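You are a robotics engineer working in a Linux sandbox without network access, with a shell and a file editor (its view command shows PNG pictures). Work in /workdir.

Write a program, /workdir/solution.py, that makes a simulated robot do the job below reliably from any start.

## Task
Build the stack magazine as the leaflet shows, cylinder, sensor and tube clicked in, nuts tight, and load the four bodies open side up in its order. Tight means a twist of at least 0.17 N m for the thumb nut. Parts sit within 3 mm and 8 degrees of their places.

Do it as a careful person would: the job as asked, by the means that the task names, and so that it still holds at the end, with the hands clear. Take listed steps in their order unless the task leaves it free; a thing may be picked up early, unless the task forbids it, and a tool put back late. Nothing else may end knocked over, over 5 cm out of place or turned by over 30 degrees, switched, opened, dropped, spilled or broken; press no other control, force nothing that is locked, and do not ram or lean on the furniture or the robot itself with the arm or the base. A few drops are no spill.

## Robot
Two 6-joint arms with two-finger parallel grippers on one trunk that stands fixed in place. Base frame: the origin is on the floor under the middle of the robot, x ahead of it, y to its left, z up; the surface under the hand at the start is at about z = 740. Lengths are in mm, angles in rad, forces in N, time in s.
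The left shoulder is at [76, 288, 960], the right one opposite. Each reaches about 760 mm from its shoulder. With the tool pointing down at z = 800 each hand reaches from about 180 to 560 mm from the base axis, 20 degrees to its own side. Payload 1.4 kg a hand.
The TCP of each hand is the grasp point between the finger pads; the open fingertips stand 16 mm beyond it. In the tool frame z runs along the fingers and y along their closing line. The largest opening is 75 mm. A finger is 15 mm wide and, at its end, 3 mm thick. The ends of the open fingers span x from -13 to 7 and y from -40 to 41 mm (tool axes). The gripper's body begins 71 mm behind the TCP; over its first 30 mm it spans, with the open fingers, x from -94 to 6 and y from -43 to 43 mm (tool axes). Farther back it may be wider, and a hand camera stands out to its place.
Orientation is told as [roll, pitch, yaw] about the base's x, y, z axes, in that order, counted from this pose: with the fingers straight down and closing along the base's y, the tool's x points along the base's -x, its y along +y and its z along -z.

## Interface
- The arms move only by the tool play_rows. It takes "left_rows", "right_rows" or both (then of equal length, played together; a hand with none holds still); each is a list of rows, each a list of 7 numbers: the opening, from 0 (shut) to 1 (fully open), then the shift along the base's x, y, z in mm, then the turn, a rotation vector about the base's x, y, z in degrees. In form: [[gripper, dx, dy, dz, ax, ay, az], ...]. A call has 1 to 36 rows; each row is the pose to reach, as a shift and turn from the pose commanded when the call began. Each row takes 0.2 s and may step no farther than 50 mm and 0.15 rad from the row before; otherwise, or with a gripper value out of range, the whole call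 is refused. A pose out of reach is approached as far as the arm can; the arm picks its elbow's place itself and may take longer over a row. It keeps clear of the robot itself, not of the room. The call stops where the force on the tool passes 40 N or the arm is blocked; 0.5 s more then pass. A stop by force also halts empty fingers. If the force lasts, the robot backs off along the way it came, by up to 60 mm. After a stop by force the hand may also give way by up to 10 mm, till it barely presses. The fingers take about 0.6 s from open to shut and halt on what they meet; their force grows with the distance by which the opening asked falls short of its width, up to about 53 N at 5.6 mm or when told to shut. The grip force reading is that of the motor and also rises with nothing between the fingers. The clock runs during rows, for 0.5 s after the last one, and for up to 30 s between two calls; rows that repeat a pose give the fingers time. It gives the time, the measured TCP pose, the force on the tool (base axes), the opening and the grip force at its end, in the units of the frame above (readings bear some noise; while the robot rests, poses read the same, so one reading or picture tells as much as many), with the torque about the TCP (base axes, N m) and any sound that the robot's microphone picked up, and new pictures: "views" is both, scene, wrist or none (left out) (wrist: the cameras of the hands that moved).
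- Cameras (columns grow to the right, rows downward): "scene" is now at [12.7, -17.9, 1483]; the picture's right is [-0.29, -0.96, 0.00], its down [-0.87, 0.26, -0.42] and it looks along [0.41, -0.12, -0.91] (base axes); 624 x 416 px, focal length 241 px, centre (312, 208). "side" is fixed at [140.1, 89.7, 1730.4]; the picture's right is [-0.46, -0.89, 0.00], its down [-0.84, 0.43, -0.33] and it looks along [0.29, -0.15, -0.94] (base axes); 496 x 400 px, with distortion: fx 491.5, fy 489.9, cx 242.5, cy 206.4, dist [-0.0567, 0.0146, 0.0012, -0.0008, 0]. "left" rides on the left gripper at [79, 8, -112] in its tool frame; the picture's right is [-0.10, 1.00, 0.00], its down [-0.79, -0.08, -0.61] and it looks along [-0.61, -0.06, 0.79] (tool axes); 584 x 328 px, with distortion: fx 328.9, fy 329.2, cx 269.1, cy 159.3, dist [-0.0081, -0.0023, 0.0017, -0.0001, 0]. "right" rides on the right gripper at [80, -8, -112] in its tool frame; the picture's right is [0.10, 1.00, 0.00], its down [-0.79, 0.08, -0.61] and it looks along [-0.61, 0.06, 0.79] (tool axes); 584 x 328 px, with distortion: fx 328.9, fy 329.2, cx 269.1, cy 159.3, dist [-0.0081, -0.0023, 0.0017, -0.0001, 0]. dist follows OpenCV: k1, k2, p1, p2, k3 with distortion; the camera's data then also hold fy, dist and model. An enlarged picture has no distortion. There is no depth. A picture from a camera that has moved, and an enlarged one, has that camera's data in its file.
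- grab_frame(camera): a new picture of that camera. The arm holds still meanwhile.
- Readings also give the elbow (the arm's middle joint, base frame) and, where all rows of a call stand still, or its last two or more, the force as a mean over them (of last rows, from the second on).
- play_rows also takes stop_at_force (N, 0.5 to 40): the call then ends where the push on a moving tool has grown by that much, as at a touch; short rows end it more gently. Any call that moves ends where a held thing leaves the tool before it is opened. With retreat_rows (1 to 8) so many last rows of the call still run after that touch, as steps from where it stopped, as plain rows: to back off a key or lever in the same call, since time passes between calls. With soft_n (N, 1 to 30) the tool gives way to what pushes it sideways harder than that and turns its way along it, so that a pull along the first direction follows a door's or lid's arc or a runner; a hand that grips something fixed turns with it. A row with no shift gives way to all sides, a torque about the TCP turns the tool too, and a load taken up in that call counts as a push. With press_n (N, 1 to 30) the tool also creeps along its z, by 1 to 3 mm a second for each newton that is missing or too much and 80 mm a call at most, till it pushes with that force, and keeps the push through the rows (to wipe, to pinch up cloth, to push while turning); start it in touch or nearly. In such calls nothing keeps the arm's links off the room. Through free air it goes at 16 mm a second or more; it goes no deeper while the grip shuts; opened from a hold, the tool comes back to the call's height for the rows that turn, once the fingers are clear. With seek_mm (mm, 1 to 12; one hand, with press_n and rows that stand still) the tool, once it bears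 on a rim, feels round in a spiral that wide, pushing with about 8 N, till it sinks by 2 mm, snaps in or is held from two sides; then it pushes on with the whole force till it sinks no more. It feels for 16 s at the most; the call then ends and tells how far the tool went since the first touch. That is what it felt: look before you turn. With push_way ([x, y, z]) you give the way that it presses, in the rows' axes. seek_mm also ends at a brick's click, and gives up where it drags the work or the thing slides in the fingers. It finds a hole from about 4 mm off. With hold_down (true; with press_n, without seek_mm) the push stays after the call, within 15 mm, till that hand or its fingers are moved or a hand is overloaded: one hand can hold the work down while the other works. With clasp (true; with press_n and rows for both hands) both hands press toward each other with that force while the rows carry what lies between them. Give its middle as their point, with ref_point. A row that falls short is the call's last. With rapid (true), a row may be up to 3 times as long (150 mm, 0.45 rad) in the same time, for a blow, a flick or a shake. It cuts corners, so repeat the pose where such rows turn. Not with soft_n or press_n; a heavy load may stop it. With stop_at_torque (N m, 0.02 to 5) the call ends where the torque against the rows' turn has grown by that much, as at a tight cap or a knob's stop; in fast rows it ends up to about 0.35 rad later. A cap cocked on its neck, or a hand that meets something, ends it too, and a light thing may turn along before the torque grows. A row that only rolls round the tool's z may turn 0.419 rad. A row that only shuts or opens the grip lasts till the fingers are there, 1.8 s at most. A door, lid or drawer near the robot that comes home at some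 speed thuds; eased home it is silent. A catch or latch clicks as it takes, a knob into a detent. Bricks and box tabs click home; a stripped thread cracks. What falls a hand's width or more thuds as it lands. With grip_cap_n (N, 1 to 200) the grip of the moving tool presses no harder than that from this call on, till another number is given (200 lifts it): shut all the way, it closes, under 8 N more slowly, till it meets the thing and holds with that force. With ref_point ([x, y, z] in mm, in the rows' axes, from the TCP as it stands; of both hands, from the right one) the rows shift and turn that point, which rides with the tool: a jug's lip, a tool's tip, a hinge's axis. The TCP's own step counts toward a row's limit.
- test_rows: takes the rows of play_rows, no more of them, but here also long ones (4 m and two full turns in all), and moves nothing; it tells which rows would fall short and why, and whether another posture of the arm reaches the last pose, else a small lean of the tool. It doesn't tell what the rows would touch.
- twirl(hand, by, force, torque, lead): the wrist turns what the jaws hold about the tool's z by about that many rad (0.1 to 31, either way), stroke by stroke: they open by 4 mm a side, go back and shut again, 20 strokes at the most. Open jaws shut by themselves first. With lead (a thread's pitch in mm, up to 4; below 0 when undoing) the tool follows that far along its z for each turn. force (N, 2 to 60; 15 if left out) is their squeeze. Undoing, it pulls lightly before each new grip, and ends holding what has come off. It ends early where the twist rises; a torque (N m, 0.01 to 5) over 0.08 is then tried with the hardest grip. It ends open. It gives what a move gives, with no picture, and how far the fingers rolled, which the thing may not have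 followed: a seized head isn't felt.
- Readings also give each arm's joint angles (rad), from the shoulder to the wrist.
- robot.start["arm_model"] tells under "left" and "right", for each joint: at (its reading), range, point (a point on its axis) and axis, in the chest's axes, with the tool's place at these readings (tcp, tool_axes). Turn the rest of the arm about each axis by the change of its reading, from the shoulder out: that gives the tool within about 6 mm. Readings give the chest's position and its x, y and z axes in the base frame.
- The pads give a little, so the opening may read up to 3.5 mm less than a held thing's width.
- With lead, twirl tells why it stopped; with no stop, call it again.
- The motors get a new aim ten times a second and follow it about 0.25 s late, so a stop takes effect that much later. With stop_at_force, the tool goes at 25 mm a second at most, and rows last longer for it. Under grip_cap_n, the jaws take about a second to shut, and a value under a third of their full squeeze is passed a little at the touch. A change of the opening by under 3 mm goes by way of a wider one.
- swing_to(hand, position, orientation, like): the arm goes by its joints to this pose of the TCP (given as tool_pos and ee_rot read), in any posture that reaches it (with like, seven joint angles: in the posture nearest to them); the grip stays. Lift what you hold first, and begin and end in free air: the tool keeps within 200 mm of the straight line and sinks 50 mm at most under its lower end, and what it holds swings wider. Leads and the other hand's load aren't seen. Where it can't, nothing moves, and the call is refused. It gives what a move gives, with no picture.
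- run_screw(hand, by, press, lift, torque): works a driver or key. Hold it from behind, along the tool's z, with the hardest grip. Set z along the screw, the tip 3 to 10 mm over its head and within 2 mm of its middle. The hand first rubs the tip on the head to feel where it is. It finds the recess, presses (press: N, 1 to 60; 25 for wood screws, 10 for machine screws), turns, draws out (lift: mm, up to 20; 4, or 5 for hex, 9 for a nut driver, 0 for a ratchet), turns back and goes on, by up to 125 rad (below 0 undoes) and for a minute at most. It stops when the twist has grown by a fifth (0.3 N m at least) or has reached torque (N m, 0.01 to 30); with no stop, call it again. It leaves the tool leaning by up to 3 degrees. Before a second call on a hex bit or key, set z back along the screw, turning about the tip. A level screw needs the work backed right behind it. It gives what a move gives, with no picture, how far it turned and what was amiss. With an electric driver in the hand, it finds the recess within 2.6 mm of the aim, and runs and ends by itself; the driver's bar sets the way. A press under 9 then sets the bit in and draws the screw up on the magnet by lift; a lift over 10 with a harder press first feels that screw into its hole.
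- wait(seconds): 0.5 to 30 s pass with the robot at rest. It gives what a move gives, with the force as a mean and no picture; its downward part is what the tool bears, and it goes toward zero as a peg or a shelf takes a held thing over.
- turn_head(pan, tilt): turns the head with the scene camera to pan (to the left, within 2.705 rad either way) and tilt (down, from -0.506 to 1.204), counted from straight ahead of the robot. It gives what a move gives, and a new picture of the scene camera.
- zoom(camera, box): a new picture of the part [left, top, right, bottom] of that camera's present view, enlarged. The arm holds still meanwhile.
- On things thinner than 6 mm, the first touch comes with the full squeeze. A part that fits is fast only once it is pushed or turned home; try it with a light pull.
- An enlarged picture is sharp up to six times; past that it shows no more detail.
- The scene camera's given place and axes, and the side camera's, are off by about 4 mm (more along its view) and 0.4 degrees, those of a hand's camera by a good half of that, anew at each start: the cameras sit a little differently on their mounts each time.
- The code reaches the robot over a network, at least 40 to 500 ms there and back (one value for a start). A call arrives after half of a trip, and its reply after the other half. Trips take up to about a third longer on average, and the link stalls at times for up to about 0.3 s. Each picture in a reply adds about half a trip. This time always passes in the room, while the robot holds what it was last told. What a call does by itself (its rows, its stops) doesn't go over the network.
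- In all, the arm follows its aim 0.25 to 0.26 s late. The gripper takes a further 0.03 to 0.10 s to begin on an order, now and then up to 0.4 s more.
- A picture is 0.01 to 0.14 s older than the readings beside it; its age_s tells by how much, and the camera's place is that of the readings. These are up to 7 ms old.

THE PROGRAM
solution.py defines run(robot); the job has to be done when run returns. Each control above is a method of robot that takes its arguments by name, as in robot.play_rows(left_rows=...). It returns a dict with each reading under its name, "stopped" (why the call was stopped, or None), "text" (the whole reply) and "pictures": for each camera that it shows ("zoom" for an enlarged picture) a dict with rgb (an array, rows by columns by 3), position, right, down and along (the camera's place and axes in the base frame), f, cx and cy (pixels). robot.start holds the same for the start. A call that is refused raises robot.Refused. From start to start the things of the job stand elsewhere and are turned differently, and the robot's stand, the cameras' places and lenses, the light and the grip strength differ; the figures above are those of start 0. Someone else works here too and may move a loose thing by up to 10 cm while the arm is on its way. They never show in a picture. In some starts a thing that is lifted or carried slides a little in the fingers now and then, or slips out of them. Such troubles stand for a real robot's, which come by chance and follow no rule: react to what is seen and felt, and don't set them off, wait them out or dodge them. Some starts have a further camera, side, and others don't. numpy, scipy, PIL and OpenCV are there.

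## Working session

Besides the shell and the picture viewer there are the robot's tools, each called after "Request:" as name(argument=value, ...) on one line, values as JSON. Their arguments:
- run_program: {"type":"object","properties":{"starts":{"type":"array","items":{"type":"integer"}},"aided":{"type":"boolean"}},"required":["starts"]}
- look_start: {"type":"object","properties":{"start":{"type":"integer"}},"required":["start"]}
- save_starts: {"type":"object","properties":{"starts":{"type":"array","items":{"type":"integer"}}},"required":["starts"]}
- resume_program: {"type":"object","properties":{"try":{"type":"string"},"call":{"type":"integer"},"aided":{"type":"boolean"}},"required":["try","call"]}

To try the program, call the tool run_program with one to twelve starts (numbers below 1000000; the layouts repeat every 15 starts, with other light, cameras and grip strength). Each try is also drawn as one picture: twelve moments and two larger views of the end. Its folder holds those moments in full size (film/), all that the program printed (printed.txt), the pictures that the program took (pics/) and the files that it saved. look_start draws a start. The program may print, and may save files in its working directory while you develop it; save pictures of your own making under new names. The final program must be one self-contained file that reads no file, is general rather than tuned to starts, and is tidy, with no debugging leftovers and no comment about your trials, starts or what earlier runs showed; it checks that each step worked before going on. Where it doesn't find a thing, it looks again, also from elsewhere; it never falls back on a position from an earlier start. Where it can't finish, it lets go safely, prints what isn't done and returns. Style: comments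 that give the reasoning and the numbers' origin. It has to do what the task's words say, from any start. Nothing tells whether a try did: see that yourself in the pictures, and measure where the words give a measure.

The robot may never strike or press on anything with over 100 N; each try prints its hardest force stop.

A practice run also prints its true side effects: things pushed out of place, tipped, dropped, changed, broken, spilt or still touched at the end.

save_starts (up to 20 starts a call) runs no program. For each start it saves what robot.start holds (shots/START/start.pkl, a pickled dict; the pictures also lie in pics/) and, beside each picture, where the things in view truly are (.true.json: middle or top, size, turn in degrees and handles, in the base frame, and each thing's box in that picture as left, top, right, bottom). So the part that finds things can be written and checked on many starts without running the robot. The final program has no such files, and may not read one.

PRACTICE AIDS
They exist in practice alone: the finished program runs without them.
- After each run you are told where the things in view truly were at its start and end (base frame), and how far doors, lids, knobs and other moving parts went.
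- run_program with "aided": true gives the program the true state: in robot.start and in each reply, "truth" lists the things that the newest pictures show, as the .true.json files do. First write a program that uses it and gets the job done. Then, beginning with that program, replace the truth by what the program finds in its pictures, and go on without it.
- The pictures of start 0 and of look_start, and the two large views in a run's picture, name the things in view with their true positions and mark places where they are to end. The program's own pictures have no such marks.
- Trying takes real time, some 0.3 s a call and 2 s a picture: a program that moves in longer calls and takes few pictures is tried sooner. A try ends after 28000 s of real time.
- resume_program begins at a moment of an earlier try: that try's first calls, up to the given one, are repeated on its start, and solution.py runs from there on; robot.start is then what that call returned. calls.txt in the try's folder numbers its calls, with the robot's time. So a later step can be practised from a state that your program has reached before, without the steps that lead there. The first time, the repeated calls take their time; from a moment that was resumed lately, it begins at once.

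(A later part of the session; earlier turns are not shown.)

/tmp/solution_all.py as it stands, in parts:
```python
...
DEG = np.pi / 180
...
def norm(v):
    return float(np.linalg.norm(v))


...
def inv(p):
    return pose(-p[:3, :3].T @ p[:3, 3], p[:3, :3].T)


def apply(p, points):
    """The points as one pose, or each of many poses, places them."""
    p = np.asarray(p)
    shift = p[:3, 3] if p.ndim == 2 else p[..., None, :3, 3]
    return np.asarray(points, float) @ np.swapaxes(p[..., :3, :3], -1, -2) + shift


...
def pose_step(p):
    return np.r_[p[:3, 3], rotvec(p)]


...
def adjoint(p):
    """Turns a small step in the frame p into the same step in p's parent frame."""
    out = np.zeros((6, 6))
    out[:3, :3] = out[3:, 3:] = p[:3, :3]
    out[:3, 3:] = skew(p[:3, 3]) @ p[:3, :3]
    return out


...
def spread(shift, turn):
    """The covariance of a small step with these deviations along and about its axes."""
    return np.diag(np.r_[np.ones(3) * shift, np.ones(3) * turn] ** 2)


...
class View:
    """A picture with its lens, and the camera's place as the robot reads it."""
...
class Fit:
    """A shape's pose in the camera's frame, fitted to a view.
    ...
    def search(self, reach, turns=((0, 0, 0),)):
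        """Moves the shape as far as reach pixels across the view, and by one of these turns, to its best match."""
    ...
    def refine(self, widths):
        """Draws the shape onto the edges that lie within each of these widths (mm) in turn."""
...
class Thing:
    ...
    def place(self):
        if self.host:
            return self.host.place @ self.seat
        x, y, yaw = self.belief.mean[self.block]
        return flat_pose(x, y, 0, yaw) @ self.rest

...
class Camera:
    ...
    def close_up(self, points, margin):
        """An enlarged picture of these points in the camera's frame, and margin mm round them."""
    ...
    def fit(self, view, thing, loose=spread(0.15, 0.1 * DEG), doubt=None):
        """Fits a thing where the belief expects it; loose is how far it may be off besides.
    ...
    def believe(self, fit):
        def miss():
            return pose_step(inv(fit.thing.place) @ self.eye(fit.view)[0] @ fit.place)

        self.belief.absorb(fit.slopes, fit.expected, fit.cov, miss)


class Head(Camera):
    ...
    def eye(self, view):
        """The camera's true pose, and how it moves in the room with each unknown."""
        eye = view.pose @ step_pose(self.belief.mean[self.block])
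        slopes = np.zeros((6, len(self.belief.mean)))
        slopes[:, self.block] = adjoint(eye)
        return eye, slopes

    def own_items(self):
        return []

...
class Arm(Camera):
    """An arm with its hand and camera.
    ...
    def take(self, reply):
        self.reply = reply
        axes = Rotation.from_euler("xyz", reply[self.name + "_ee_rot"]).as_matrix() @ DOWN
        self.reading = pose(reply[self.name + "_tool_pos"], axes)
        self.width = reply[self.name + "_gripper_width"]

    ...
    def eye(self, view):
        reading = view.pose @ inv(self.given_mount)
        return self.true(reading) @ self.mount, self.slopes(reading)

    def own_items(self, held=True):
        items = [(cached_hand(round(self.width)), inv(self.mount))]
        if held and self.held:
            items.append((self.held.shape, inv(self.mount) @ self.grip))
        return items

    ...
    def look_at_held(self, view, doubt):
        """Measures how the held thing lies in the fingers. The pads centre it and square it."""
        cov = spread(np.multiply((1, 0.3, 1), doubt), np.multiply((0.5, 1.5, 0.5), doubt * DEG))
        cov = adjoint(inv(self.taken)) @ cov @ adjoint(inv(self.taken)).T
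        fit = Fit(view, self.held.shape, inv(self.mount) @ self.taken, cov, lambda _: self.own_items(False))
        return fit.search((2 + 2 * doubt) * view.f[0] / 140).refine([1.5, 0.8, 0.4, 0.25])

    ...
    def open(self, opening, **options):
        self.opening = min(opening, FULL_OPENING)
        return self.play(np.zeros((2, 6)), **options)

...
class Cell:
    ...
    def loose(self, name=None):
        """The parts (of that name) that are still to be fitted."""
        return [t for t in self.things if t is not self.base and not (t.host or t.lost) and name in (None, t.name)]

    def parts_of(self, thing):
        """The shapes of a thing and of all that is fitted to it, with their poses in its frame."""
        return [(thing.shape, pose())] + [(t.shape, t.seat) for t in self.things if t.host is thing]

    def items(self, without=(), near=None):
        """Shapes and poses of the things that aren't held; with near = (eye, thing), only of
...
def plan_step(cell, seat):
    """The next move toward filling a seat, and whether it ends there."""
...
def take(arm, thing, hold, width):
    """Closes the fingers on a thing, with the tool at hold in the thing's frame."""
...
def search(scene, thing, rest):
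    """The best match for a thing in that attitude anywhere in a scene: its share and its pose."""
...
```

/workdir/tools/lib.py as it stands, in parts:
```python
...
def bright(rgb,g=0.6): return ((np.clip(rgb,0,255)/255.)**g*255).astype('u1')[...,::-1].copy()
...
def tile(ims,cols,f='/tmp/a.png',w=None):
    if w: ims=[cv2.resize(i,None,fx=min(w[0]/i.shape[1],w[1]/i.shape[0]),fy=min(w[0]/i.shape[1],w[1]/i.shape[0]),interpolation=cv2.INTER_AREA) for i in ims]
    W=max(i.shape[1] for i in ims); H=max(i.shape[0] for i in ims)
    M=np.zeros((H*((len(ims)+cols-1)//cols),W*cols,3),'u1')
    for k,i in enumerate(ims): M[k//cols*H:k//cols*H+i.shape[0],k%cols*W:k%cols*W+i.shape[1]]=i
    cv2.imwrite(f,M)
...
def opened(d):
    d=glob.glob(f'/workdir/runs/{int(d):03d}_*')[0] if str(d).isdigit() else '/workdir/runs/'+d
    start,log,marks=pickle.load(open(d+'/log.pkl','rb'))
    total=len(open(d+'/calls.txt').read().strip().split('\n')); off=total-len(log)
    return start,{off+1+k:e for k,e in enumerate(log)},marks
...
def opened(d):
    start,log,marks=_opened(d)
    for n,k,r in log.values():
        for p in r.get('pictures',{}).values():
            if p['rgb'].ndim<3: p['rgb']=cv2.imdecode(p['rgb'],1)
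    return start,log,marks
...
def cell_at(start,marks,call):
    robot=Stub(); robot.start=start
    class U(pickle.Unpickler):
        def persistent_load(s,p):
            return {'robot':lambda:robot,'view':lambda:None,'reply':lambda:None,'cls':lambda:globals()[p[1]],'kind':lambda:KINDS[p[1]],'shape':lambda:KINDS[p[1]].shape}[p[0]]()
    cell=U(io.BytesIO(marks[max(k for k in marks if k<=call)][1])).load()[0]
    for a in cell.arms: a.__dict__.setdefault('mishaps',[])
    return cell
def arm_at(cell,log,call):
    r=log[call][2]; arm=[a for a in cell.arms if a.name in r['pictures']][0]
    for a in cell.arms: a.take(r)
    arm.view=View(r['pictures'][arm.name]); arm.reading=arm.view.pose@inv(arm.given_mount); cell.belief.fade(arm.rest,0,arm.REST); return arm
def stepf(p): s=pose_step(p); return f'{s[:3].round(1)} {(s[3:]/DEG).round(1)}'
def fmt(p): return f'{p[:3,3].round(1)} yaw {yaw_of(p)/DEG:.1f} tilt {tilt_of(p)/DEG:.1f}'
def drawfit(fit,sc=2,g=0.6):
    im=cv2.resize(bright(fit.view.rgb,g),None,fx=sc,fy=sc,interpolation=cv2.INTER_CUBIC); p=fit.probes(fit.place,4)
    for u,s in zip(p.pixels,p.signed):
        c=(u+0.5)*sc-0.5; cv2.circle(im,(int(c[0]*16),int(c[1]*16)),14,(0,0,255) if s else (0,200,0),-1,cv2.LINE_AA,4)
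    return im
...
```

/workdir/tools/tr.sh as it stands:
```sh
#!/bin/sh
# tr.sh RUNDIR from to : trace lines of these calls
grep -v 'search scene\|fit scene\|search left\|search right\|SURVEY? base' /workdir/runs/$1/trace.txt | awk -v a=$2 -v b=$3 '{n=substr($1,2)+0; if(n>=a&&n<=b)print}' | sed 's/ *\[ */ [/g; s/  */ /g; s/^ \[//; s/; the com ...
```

View /tmp/a.png

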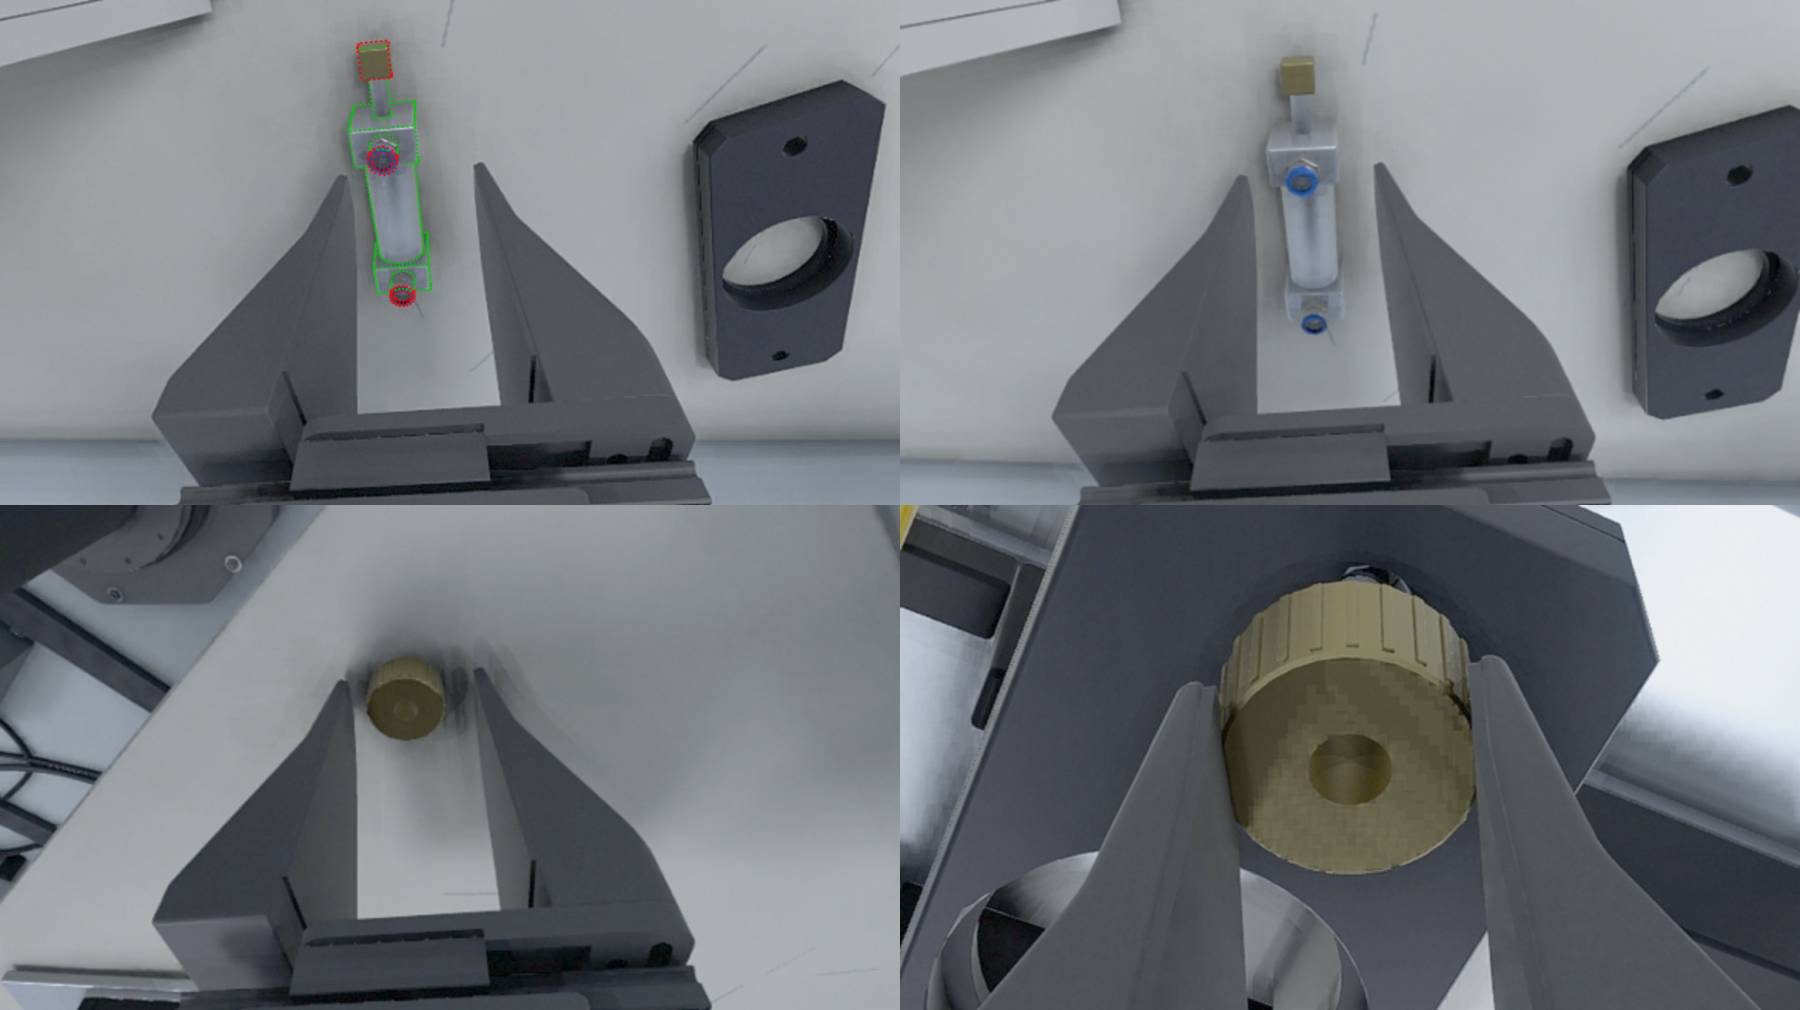

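```bash
cd /workdir; export OMP_NUM_THREADS=1; cat > /tmp/a.py <<'E'
exec(open('/workdir/tools/lib.py').read())
start,log,marks=opened('045_start80')
for c in (70,71,72,87,88,89,104,105,106):
    n,k,r=log[c]; print(c,n,len(k.get('left_rows',[])),np.array(k['left_rows'])[-1] if 'left_rows' in k else '',r['left_tool_pos'],r['left_ee_rot'],r['left_wrist_force'],r['left_moment'],r['left_joint angles'],r['left_elbow'])
print(np.array(log[72][1]['left_rows']))
cell=cell_at(start,marks,69); print(cell.wall,cell.table_front, fmt(cell.easel[0][1]))
ims=[]
arm=arm_at(cell,log,153+0-1)
t=[t for t in cell.things if t.name=='nut']
ims=[bright(log[c][2]['pictures'][k]['rgb']) for c in (87,88,89) for k in log[c][2]['pictures']]
tile(ims,2)
E
python3 /tmp/a.py; tools/tr.sh 045_start80 100 112 200
```

```text
70 play_rows 28 [  0.48 111.25 114.63   1.22  -4.34   7.34 147.07] [499.1, 137.0, 832.1] [-0.054, -0.041, 0.099] [-4.6, 1.5, -0.1] [0.03, -0.03, -0.05] [0.307, 1.007, 0.0, 0.913, 1.162, 1.538, 0.407] [293.2, 228.8, 1101.1]
71 play_rows 18 [  0.48 101.64 105.55 -24.9   -3.67   2.72  88.32] [600.4, 242.1, 806.7] [-0.058, 0.031, 1.637] [-4.5, -0.6, 0.0] [0.01, -0.01, -0.03] [0.017, 1.257, 0.0, 0.539, 1.285, 1.543, 1.656] [332.8, 294.4, 1042.9]
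72 play_rows 7 [  0.48   9.33  -1.09 -35.85   0.01  -0.15  -0.35] [611.9, 240.3, 796.7] [-0.08, 0.059, 1.637] [2.4, -0.5, -0.3] [0.01, 0.05, 0.04] [0.014, 1.332, 0.0, 0.438, 1.286, 1.518, 1.655] [334.1, 295.9, 1025.4]
87 play_rows 20 [  0.48  41.3  -93.39 -56.61 -22.41  18.16  90.91] [607.2, 239.6, 802.0] [-0.071, 0.206, 1.588] [-5.5, -0.5, 0.4] [0.01, -0.04, 0.01] [-0.03, 1.342, 0.0, 0.431, 1.299, 1.365, 1.573] [336.3, 308.5, 1017.7]
88 play_rows 2 [ 0.48 -0.27  3.36  3.32  0.19 -0.04  0.3 ] [603.1, 241.8, 802.3] [-0.056, 0.206, 1.593] [4.6, 0.7, -0.3] [0.0, 0.04, -0.02] [-0.035, 1.332, 0.0, 0.452, 1.304, 1.365, 1.569] [336.2, 306.4, 1020.9]
89 play_rows 6 [  0.48   9.11  -0.14 -26.61   0.16  -0.84   0.19] [610.1, 239.3, 785.6] [-0.068, 0.23, 1.6] [-1.7, 0.1, -2.6] [-0.06, -0.04, 0.03] [-0.037, 1.384, 0.0, 0.417, 1.271, 1.34, 1.58] [339.5, 312.2, 1010.6]
104 play_rows 18 [  0.48  40.19 -39.43 -56.39  -1.13  -2.2   83.36] [597.7, 294.3, 802.8] [-0.05, -0.251, 1.437] [5.9, 0.0, -0.8] [0.01, 0.03, -0.02] [0.007, 1.257, 0.0, 0.527, 1.272, 1.813, 1.426] [328.7, 299.3, 1040.3]
105 play_rows 6 [  0.48   5.82   2.01 -33.31  -0.33  -0.42   0.03] [603.8, 295.6, 769.4] [-0.056, -0.241, 1.442] [-5.6, -0.7, 0.7] [-0.01, -0.01, 0.0] [0.0, 1.332, 0.0, 0.51, 1.213, 1.803, 1.426] [337.0, 300.9, 1020.3]
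106 play_rows 15 [ 0.48  0.68  2.16  0.48  0.27 -0.07  0.12] [605.4, 298.5, 771.9] [-0.059, -0.246, 1.443] [1.2, 0.1, 0.5] [0.0, 0.0, 0.02] [-0.003, 1.337, 0.0, 0.489, 1.222, 1.806, 1.421] [335.0, 301.3, 1022.6]
[[  0.48   2.15  -0.25  -2.47   0.    -0.03  -0.08]
 [  0.48   6.45  -0.76  -7.4    0.01  -0.09  -0.24]
 [  0.48   9.27  -1.09 -16.17   0.01  -0.13  -0.35]
 [  0.48   9.3   -1.09 -26.01   0.01  -0.14  -0.35]
 [  0.48   9.32  -1.09 -32.57   0.01  -0.14  -0.35]
 [  0.48   9.33  -1.09 -35.85   0.01  -0.15  -0.35]
 [  0.48   9.33  -1.09 -35.85   0.01  -0.15  -0.35]]
438 238 [652.9  -8.7 740. ] yaw -91.5 tilt 0.0
103 360s] fit left cylinder sup 0.70 innov [-1.5 -3.7 -5.1] [0.3 -0.1 -0.9]
103 360s] fit left cylinder sup 0.46 innov [0.3 -2.7 0.9] [0.2 -1.1 0. ]
103 360s] fit left cylinder sup 0.24 innov [0.9 1.9 -0. ] [0.2 0.6 -0. ]
103 360s] inspect cylinder [586.7 256.2 740. ] yaw 83.1 tilt 0.0 TRUE [593.0, 260.0] z [740.0, 772.0] yaw 84.0 tilt 0
103 360s] -- drag None base [391.9 31. 740. ] yaw -50.4 tilt 0.0 TRUE [392.0, 32.0] z [740.0, 803.0] yaw -50.0 tilt 0
103 360s] ===== cylinder:l lean 15/15 w22 cost 1.8 from [587. 256.] to [433. -19.] -50
104 373s] fit left cylinder sup 0.83 innov [0.8 -4.3 1. ] [-0.2 0. 0.1]
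108 384s] took cylinder in 5 w 21.2 gf 51.3
110 391s] held cylinder d1 sup 0.85 [1.4 -0. 0.5] [-0.1 -1.9 0.1] w 21.2
110 391s] fit left base sup 0.42 innov [6.2 -16.4 0.9] [-0.1 -0.1 -0.6]
111 396s] fit left base sup 0.41 innov [-6.1 2.8 0.6] [0. 0. 0.]
112 400s] fit left base sup 0.82 innov [-0.9 7.4 -0.2] [0.3 -0. 0.2]
```

View /tmp/a.png

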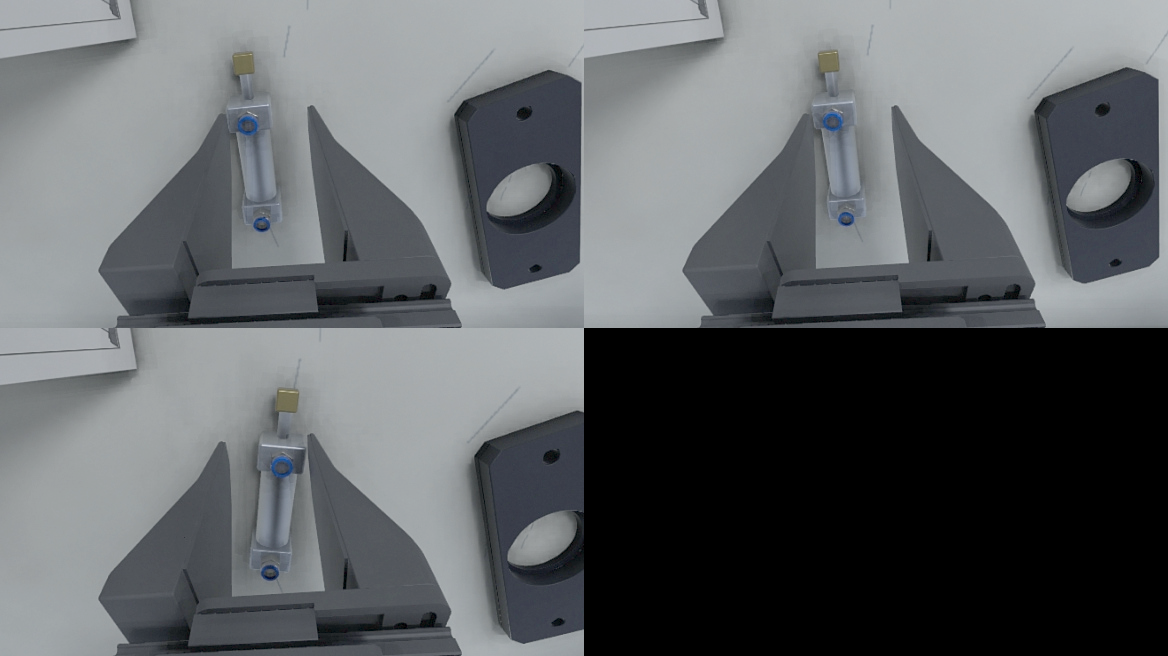

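```bash
cd /workdir; export OMP_NUM_THREADS=1; cat > /tmp/a.py <<'E'
exec(open('/workdir/tools/lib.py').read())
start,log,marks=opened('045_start80')
cell=cell_at(start,marks,150)
nut=min(cell.loose('nut'),key=lambda t:norm(t.place[:2,3]-(287,330)))
ims=[]
for c in (151,152):
    arm=arm_at(cell,log,c); f=arm.fit(arm.view,nut); print(c,f.support,stepf(inv(f.guess)@f.place)); ims.append(drawfit(f,3)[100:700,400:1250]); arm.believe(f)
print(stepf(inv(arm.tool)@nut.place), (inv(arm.tool)@nut.place)[:3,3])
arm.held=nut; arm.taken=arm.grip=inv(arm.tool)@nut.place; arm.taken[1,3]=0
arm.take(log[155][2]); v=View(log[155][2]['pictures']['zoom'])
for d in (1,5):
    f=arm.look_at_held(v,d); print(d,f.support,stepf(arm.mount@f.place@inv(arm.taken))); ims.append(drawfit(f,2))
tile(ims,2,w=(850,600))
E
python3 /tmp/a.py
```

```text
151 0.7293421678758616 [0.4 1.  0.2] [0.  0.  0.1]
152 0.6749438117073018 [-0.5  0.3  0. ] [0.  0.  0.1]
[-0.9 -1.9 19. ] [ -61.8 -169.     0. ] [-0.91 -1.85 18.97]Traceback (most recent call last):
  File "/tmp/a.py", line 10, in <module>
    arm.take(log[155][2]); v=View(log[155][2]['pictures']['zoom'])
    ~~~~~~~~^^^^^^^^^^^^^
  File "solution_all", line 1069, in take
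KeyError: 'left_ee_rot'
```

View /tmp/a.png

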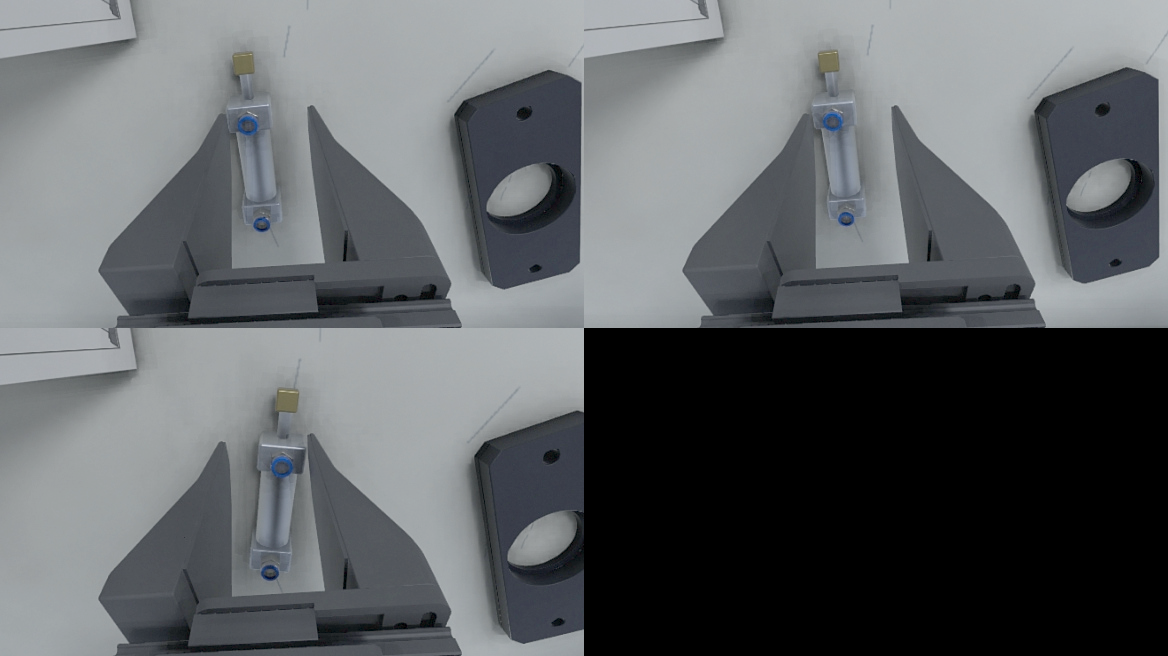

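```bash
cd /workdir; export OMP_NUM_THREADS=1; sed -i 's/arm.take(log\[155\]\[2\])/arm.take(log[154][2])/' /tmp/a.py; python3 /tmp/a.py
```

```text
151 0.7293421678758616 [0.4 1.  0.2] [0.  0.  0.1]
152 0.6749438117073018 [-0.5  0.3  0. ] [0.  0.  0.1]
[-0.9 -1.9 19. ] [ -61.8 -169.     0. ] [-0.91 -1.85 18.97]
1 0.39375742915628936 [-2.8  0.1 -1.4] [-0.  -1.4 -0. ]
5 0.308540415743327 [6.1 0.4 5.1] [-0.   2.6 -0. ]
```

View /tmp/a.png

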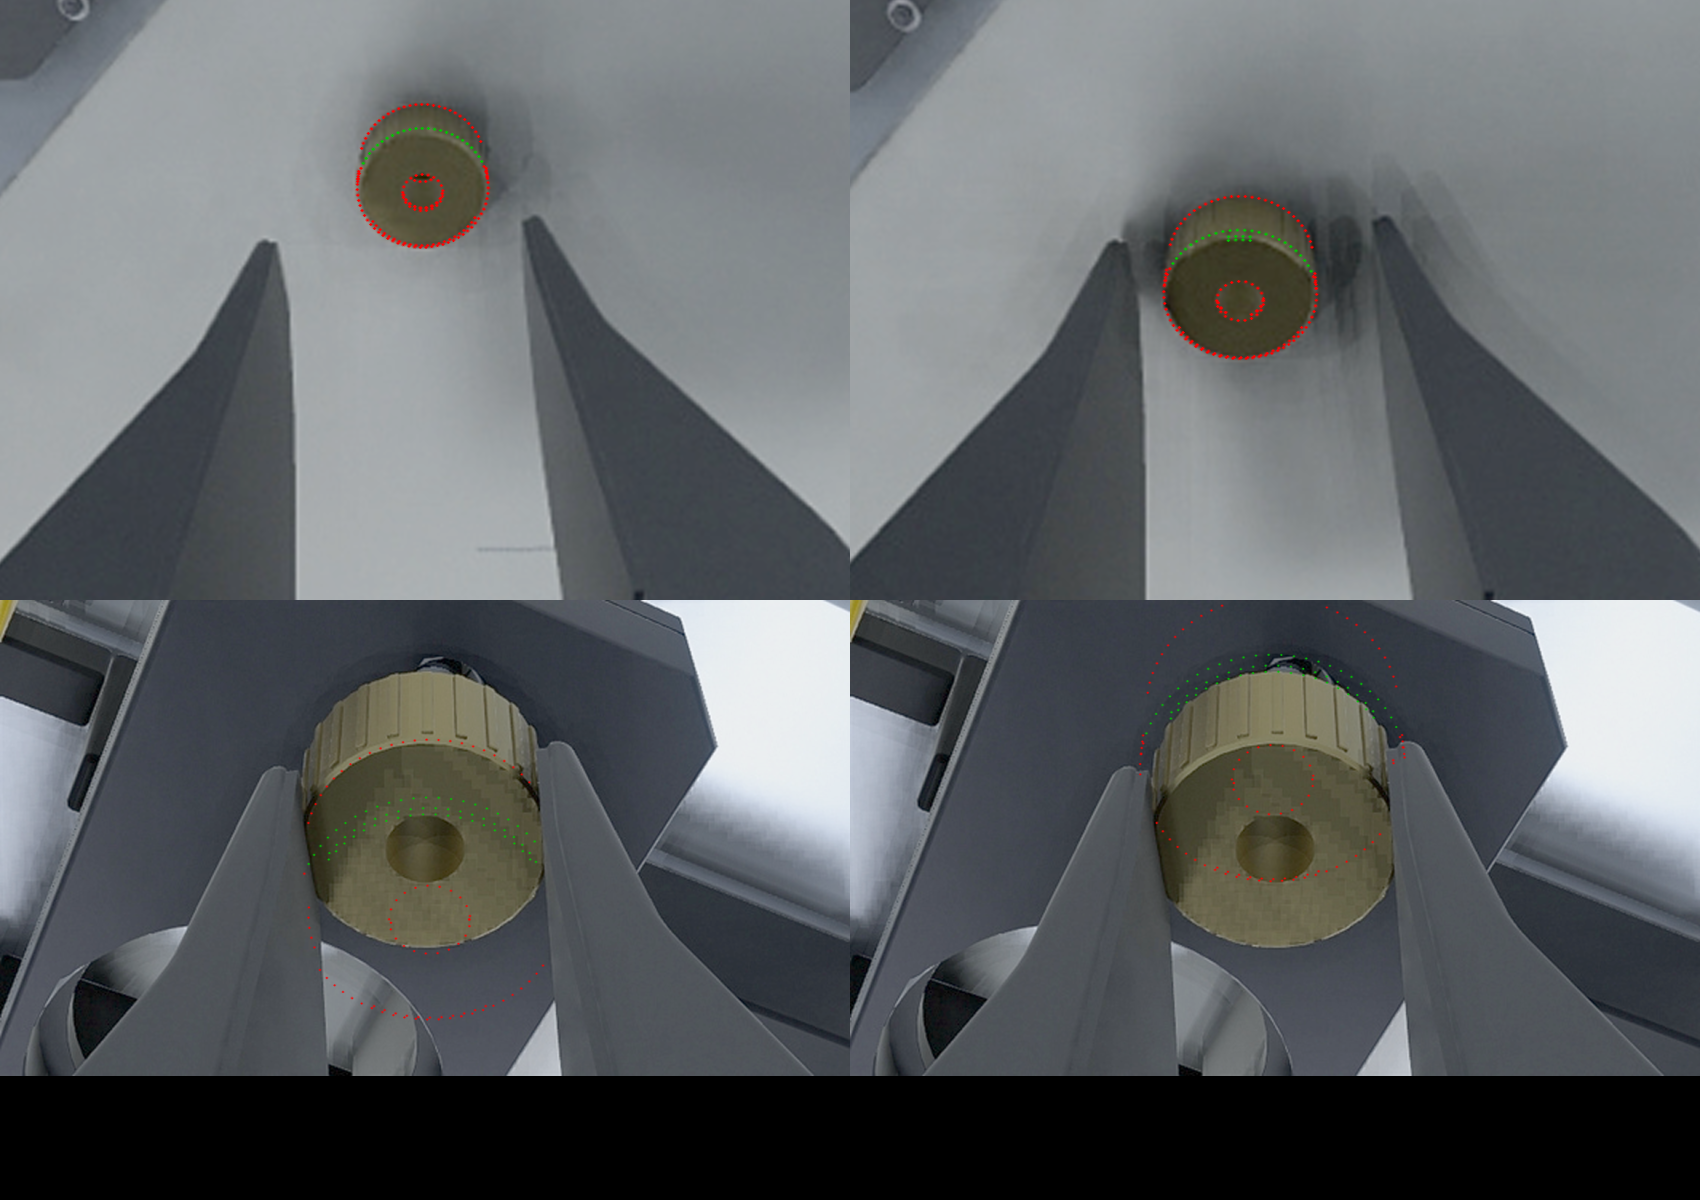

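```bash
cd /workdir; export OMP_NUM_THREADS=1; cat >> tools/lib.py <<'E'
class Replay:
    """fake robot that gives back the logged replies"""
    class Refused(Exception): pass
    def __init__(s,start,log,n): s.start,s.log,s.n=start,log,n
    def __getattr__(s,name):
        def f(**k):
            s.n+=1
            assert s.log[s.n][0]==name,(s.n,name,s.log[s.n][0])
            return s.log[s.n][2]
        return f
def replay_at(start,log,marks,call):
    cell=cell_at(start,marks,call); cell.robot=Replay(start,log,call); cell.__dict__.setdefault('jammed',False)
    for c in cell.arms+[cell.head]:
        c.view=View(next((log[k][2]['pictures'][c.name] for k in range(call,0,-1) if k in log and c.name in log[k][2].get('pictures',{})),start['pictures'][c.name]))
    for a in cell.arms: a.reply=next(log[k][2] for k in range(call,0,-1) if 'left_ee_rot' in log[k][2])
    return cell
E
cat > /tmp/a.py <<'E'
exec(open('/workdir/tools/lib.py').read())
import time
class Done(Exception): pass
def look2(self, view, doubt):
    cov = spread(np.multiply((1, 0.3, 1), doubt), np.multiply((0.5, 1.5, 0.5), doubt * DEG))
    cov = adjoint(inv(self.taken)) @ cov @ adjoint(inv(self.taken)).T
    back=inv(self.eye(view)[0])
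    behind=[(shape, back@self.cell.base.place @ p) for shape,p in self.cell.parts_of(self.cell.base)]
    fit = Fit(view, self.held.shape, inv(self.mount) @ self.taken, cov, lambda _: self.own_items(False)+behind)
    return fit.search((2 + 2 * doubt) * view.f[0] / 140).refine([1.5, 0.8, 0.4, 0.25])
def check_grip(arm):
    points = apply(inv(arm.mount) @ arm.grip, arm.held.shape.corners)
    view = arm.close_up(points, 8); s=f'{d} {arm.cell.robot.n} {arm.held.name[:8]:8s}'
    for fn in (Arm.look_at_held,look2):
        t=time.time()
        for k in (1,5):
            f=fn(arm,view,k); s+=f' | {f.support:.2f} {pose_step(arm.mount@f.place@inv(arm.taken))[:3].round(1) if 0 else (arm.mount@f.place-arm.taken)[:3,3].round(1)}'
        s+=f' {time.time()-t:.1f}s'
    print(s.replace('[ ','[').replace('  ',' '),flush=True); raise Done
for d in sys.argv[1:]:
    start,log,marks=opened('045_start'+d)
    for call,(tag,_) in marks.items():
        if tag.startswith('plan') and 'drag' not in tag and call<420 and (tag=='plan nut' or int(d)%4==0 and 'teal' not in tag and 'purple' not in tag):
            cell=replay_at(start,log,marks,call); seat=next(s for s in cell.seats if not s.part)
            try:
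                move,ends=plan_step(cell,seat)
                if ends:
                    take(move.arm,move.thing,move.hold,move.width); (drop_in if 'body' in tag else insert)(move.arm,seat,inv(cell.base.place)@move.goal)
            except Done: pass
            except Exception as e: print(d,call,tag,repr(e)[:80])
E
(python3 /tmp/a.py 80 70 71 73 74 75 > /tmp/o1 &  python3 /tmp/a.py 72 76 77 78 79 > /tmp/o2; wait); cat /tmp/o1 /tmp/o2
```

```text
80 58 pusher  | 0.96 [-0.1 0.1 -0.2] | 0.98 [-0.2 0.4 0.6] 0.2s | 0.97 [-0.1 0.1 -0.3] | 0.99 [-0.2 0.4 0.5] 0.4s
80 69 plan cylinder Trouble('the left arm was held up (stopped in row 5 (left hand): the force on th
80 110 cylinder | 0.84 [0.9 0. 1.8] | 0.82 [0.4 0. 2.8] 0.2s | 0.84 [0.9 0.1 1.9] | 0.60 [2.4 -0.1 2.4] 0.3s
80 127 sensor  | 0.86 [0.1 0. -0.2] | 0.89 [-0.1 -0. -1.4] 0.2s | 0.89 [-0.5 0.1 -0.1] | 0.88 [0.1 0.4 -1.6] 0.3s
80 141 bridge  | 0.85 [-0.1 -0.  2.5] | 0.84 [-0.5 -0.1 3. ] 0.1s | 0.88 [-0.1 0.  2.5] | 0.88 [-0.5 -0.1 2.9] 0.3s
80 155 nut   | 0.41 [-3.5 0. -1.6] | 0.32 [6.9 0.5 5.1] 0.2s | 0.94 [2.1 0.1 1.7] | 0.97 [-0.2 -0.1 5. ] 0.4s
80 200 nut   | 0.72 [0.2 -0.2 -0.1] | 0.72 [0.7 -0.2 -1. ] 0.2s | 0.90 [0.3 -0.2 -0.2] | 0.92 [1.5 -0.1 -1.9] 0.4s
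80 295 nut   | 0.82 [0.3 -0.  0.4] | 0.83 [0.1 -0.1 0.7] 0.2s | 0.89 [0.3 0. 0.4] | 0.91 [0.2 0.1 0.6] 0.4s
80 378 tube   | 1.00 [-0.1 -0.1 0.9] | 1.00 [-0.1 -0.1 0.9] 0.1s | 1.00 [-0.1 -0.1 0.9] | 1.00 [-0.1 -0.1 0.9] 0.3s
80 414 yellow b | 0.88 [-0.3 0.1 0.4] | 0.87 [-0.4 0.2 0.6] 0.2s | 0.90 [0. 0. 0.2] | 0.90 [0. 0.2 0.2] 0.5s
70 133 nut   | 0.61 [-0.5 -0. -0.3] | 0.39 [-7.1 -0.3 -1.3] 0.2s | 0.79 [-0.4 0.1 -0.7] | 0.80 [-0.1 0.1 -1.3] 0.3s
70 218 nut   | 0.67 [-0.5 0.1 -0.4] | 0.69 [0.2 0.1 -1.2] 0.2s | 0.84 [-0.3 0. -0.7] | 0.84 [0.3 0. -1.4] 0.3s
71 119 plan nut Trouble("the nut isn't where it was expected")
71 147 nut   | 0.84 [-0.2 0.1 0. ] | 0.84 [-0.4 0.1 0.3] 0.2s | 0.93 [-0.2 -0.1 0. ] | 0.93 [-0.2 -0.1 0.1] 0.3s
71 256 nut   | 0.80 [-0.4 0. -0.2] | 0.79 [-0.7 0. -0. ] 0.2s | 0.87 [-0.2 0. -0.5] | 0.87 [0.1 0.1 -0.9] 0.3s
73 170 nut   | 0.76 [-0.5 -0.1 -0.2] | 0.76 [-0.5 -0.1 -0.1] 0.2s | 0.92 [-0.6 -0.1 -0.1] | 0.93 [-0.4 -0.1 -0.2] 0.4s
73 256 nut   | 0.71 [-0.2 0.  0.1] | 0.72 [-0.5 -0.  0.5] 0.2s | 0.87 [-0.1 -0. -0.2] | 0.89 [0.1 -0.1 -0.4] 0.3s
74 132 nut   | 0.71 [-0.2 0.  0. ] | 0.72 [-0.1 0.1 0. ] 0.3s | 0.82 [-0.1 0. -0.3] | 0.82 [0.2 0. -0.7] 0.4s
74 217 plan nut Trouble('the right arm was held up (short of its goal)')
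75 111 nut   | 0.72 [0.1 -0.  0.1] | 0.75 [-1.4 0.  2. ] 0.2s | 0.77 [-0.3 -0.  0.1] | 0.78 [-0.8 -0.  0.6] 0.4s
75 262 nut   | 0.64 [-0.2 -0.1 0.2] | 0.62 [-0.6 -0.2 0.7] 0.2s | 0.68 [-0.2 0.1 0.1] | 0.68 [-0.6 0.1 0.6] 0.4s
72 53 pusher  | 0.94 [-0.2 0.2 -0.3] | 0.98 [-0.1 0.4 0.2] 0.2s | 0.90 [-0.1 0.2 -0.4] | 0.92 [0. 0.4 0.2] 0.4s
72 68 cylinder | 0.86 [-0.2 0.3 -0.6] | 0.86 [0.1 0.3 -0.8] 0.4s | 0.90 [-0.2 0.4 -0.6] | 0.89 [0.1 0.4 -0.9] 0.7s
72 82 sensor  | 0.89 [0.4 0. -0.4] | 0.83 [1.1 0.3 -1.8] 0.2s | 0.97 [0.4 -0.1 -0.4] | 0.91 [1.1 -0. -2. ] 0.3s
72 96 bridge  | 0.82 [-0.1 0.1 2.8] | 0.81 [-0.5 0.1 3.5] 0.2s | 0.86 [0. 0.1 2.7] | 0.85 [-0.5 0.1 3.4] 0.3s
72 108 nut   | 0.80 [-0. -0.1 -0.2] | 0.80 [0.9 0.1 -1.4] 0.2s | 0.93 [0.4 -0. -0.6] | 0.90 [1.2 0.1 -1.8] 0.4s
72 191 nut   | 0.69 [-0.4 0.1 -0.4] | 0.70 [0.4 0.1 -1.2] 0.2s | 0.79 [-0.3 0. -0.4] | 0.81 [0.5 -0.1 -1.4] 0.4s
72 274 tube   | 0.87 [0.  0.2 -0.4] | 0.86 [0.  0.2 -0.5] 0.1s | 0.88 [-0.  0.2 -0.4] | 0.88 [-0.  0.2 -0.5] 0.3s
72 316 yellow b | 0.94 [-0.7 0.  0.4] | 0.94 [-1.  0.  0.7] 0.2s | 0.94 [-0.3 0.  0.1] | 0.95 [-0.4 0.  0.2] 0.4s
76 52 pusher  | 0.98 [-0.2 0.3 -0. ] | 0.98 [-0.5 0.6 0.3] 0.2s | 0.99 [-0.1 0.3 -0.1] | 0.99 [0.2 0.3 -0.6] 0.4s
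76 67 cylinder | 0.78 [0.4 0.2 -0. ] | 0.78 [1.  0.5 -0.9] 0.3s | 0.82 [0.4 0.3 -0. ] | 0.83 [1.1 0.5 -1.1] 0.4s
76 82 sensor  | 0.90 [-0.2 -0.2 0.1] | 0.90 [0.2 -0.2 -0.9] 0.2s | 0.74 [-0.2 0.1 0. ] | 0.89 [1.1 -0.2 -3. ] 0.3s
76 97 bridge  | 0.84 [-0.6 0.  0.1] | 0.85 [-0.8 0.1 0.2] 0.2s | 0.89 [-0.6 0.  0.1] | 0.90 [-0.8 0.1 0.2] 0.4s
76 111 nut   | 0.73 [0. -0. 0.] | 0.40 [-5.8 -0.4 -2.8] 0.2s | 0.93 [0.2 -0.1 -0.6] | 0.94 [0.6 -0.1 -1.2] 0.4s
76 195 nut   | 0.73 [-0.1 -0.1 -0.3] | 0.73 [0.7 -0. -1.2] 0.2s | 0.84 [0.1 -0.1 -0.5] | 0.85 [0.8 -0. -1.4] 0.4s
76 280 tube   | 1.00 [-0. -0.1 -0.4] | 1.00 [-0. -0.1 -0.4] 0.2s | 1.00 [-0.1 -0.1 -0.4] | 1.00 [-0. -0.1 -0.4] 0.3s
76 319 yellow b | 0.92 [-1.  0.1 0. ] | 0.92 [-1.1 0.1 0.1] 0.3s | 0.92 [-0.7 0. -0.3] | 0.92 [-0.7 -0. -0.4] 0.7s
77 111 plan nut Trouble("the fingers didn't close squarely on the nut")
77 201 nut   | 0.76 [-0.2 0. -0.2] | 0.33 [-6.2 0.6 -2.4] 0.2s | 0.86 [-0.1 0. -0.7] | 0.86 [1.1 -0.2 -2.3] 0.4s
78 111 nut   | 0.83 [-0.3 -0. -0. ] | 0.83 [-0.5 -0.1 0.4] 0.2s | 0.97 [-0.2 -0. -0.1] | 0.97 [-0.2 -0. -0. ] 0.3s
78 188 plan nut Trouble("the fingers didn't close squarely on the nut")
79 138 nut   | 0.62 [-0.3 0.1 -0.1] | 0.35 [-6.5 -0.5 -2.6] 0.2s | 0.90 [-0.5 0.1 -0.1] | 0.88 [-0.6 0.1 0. ] 0.3s
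79 223 nut   | 0.84 [-0.7 0.1 -0.3] | 0.83 [-1.3 -0.  0.5] 0.2s | 0.99 [-0.7 0.1 -0.5] | 0.99 [-0.8 0.2 -0.5] 0.3s
```

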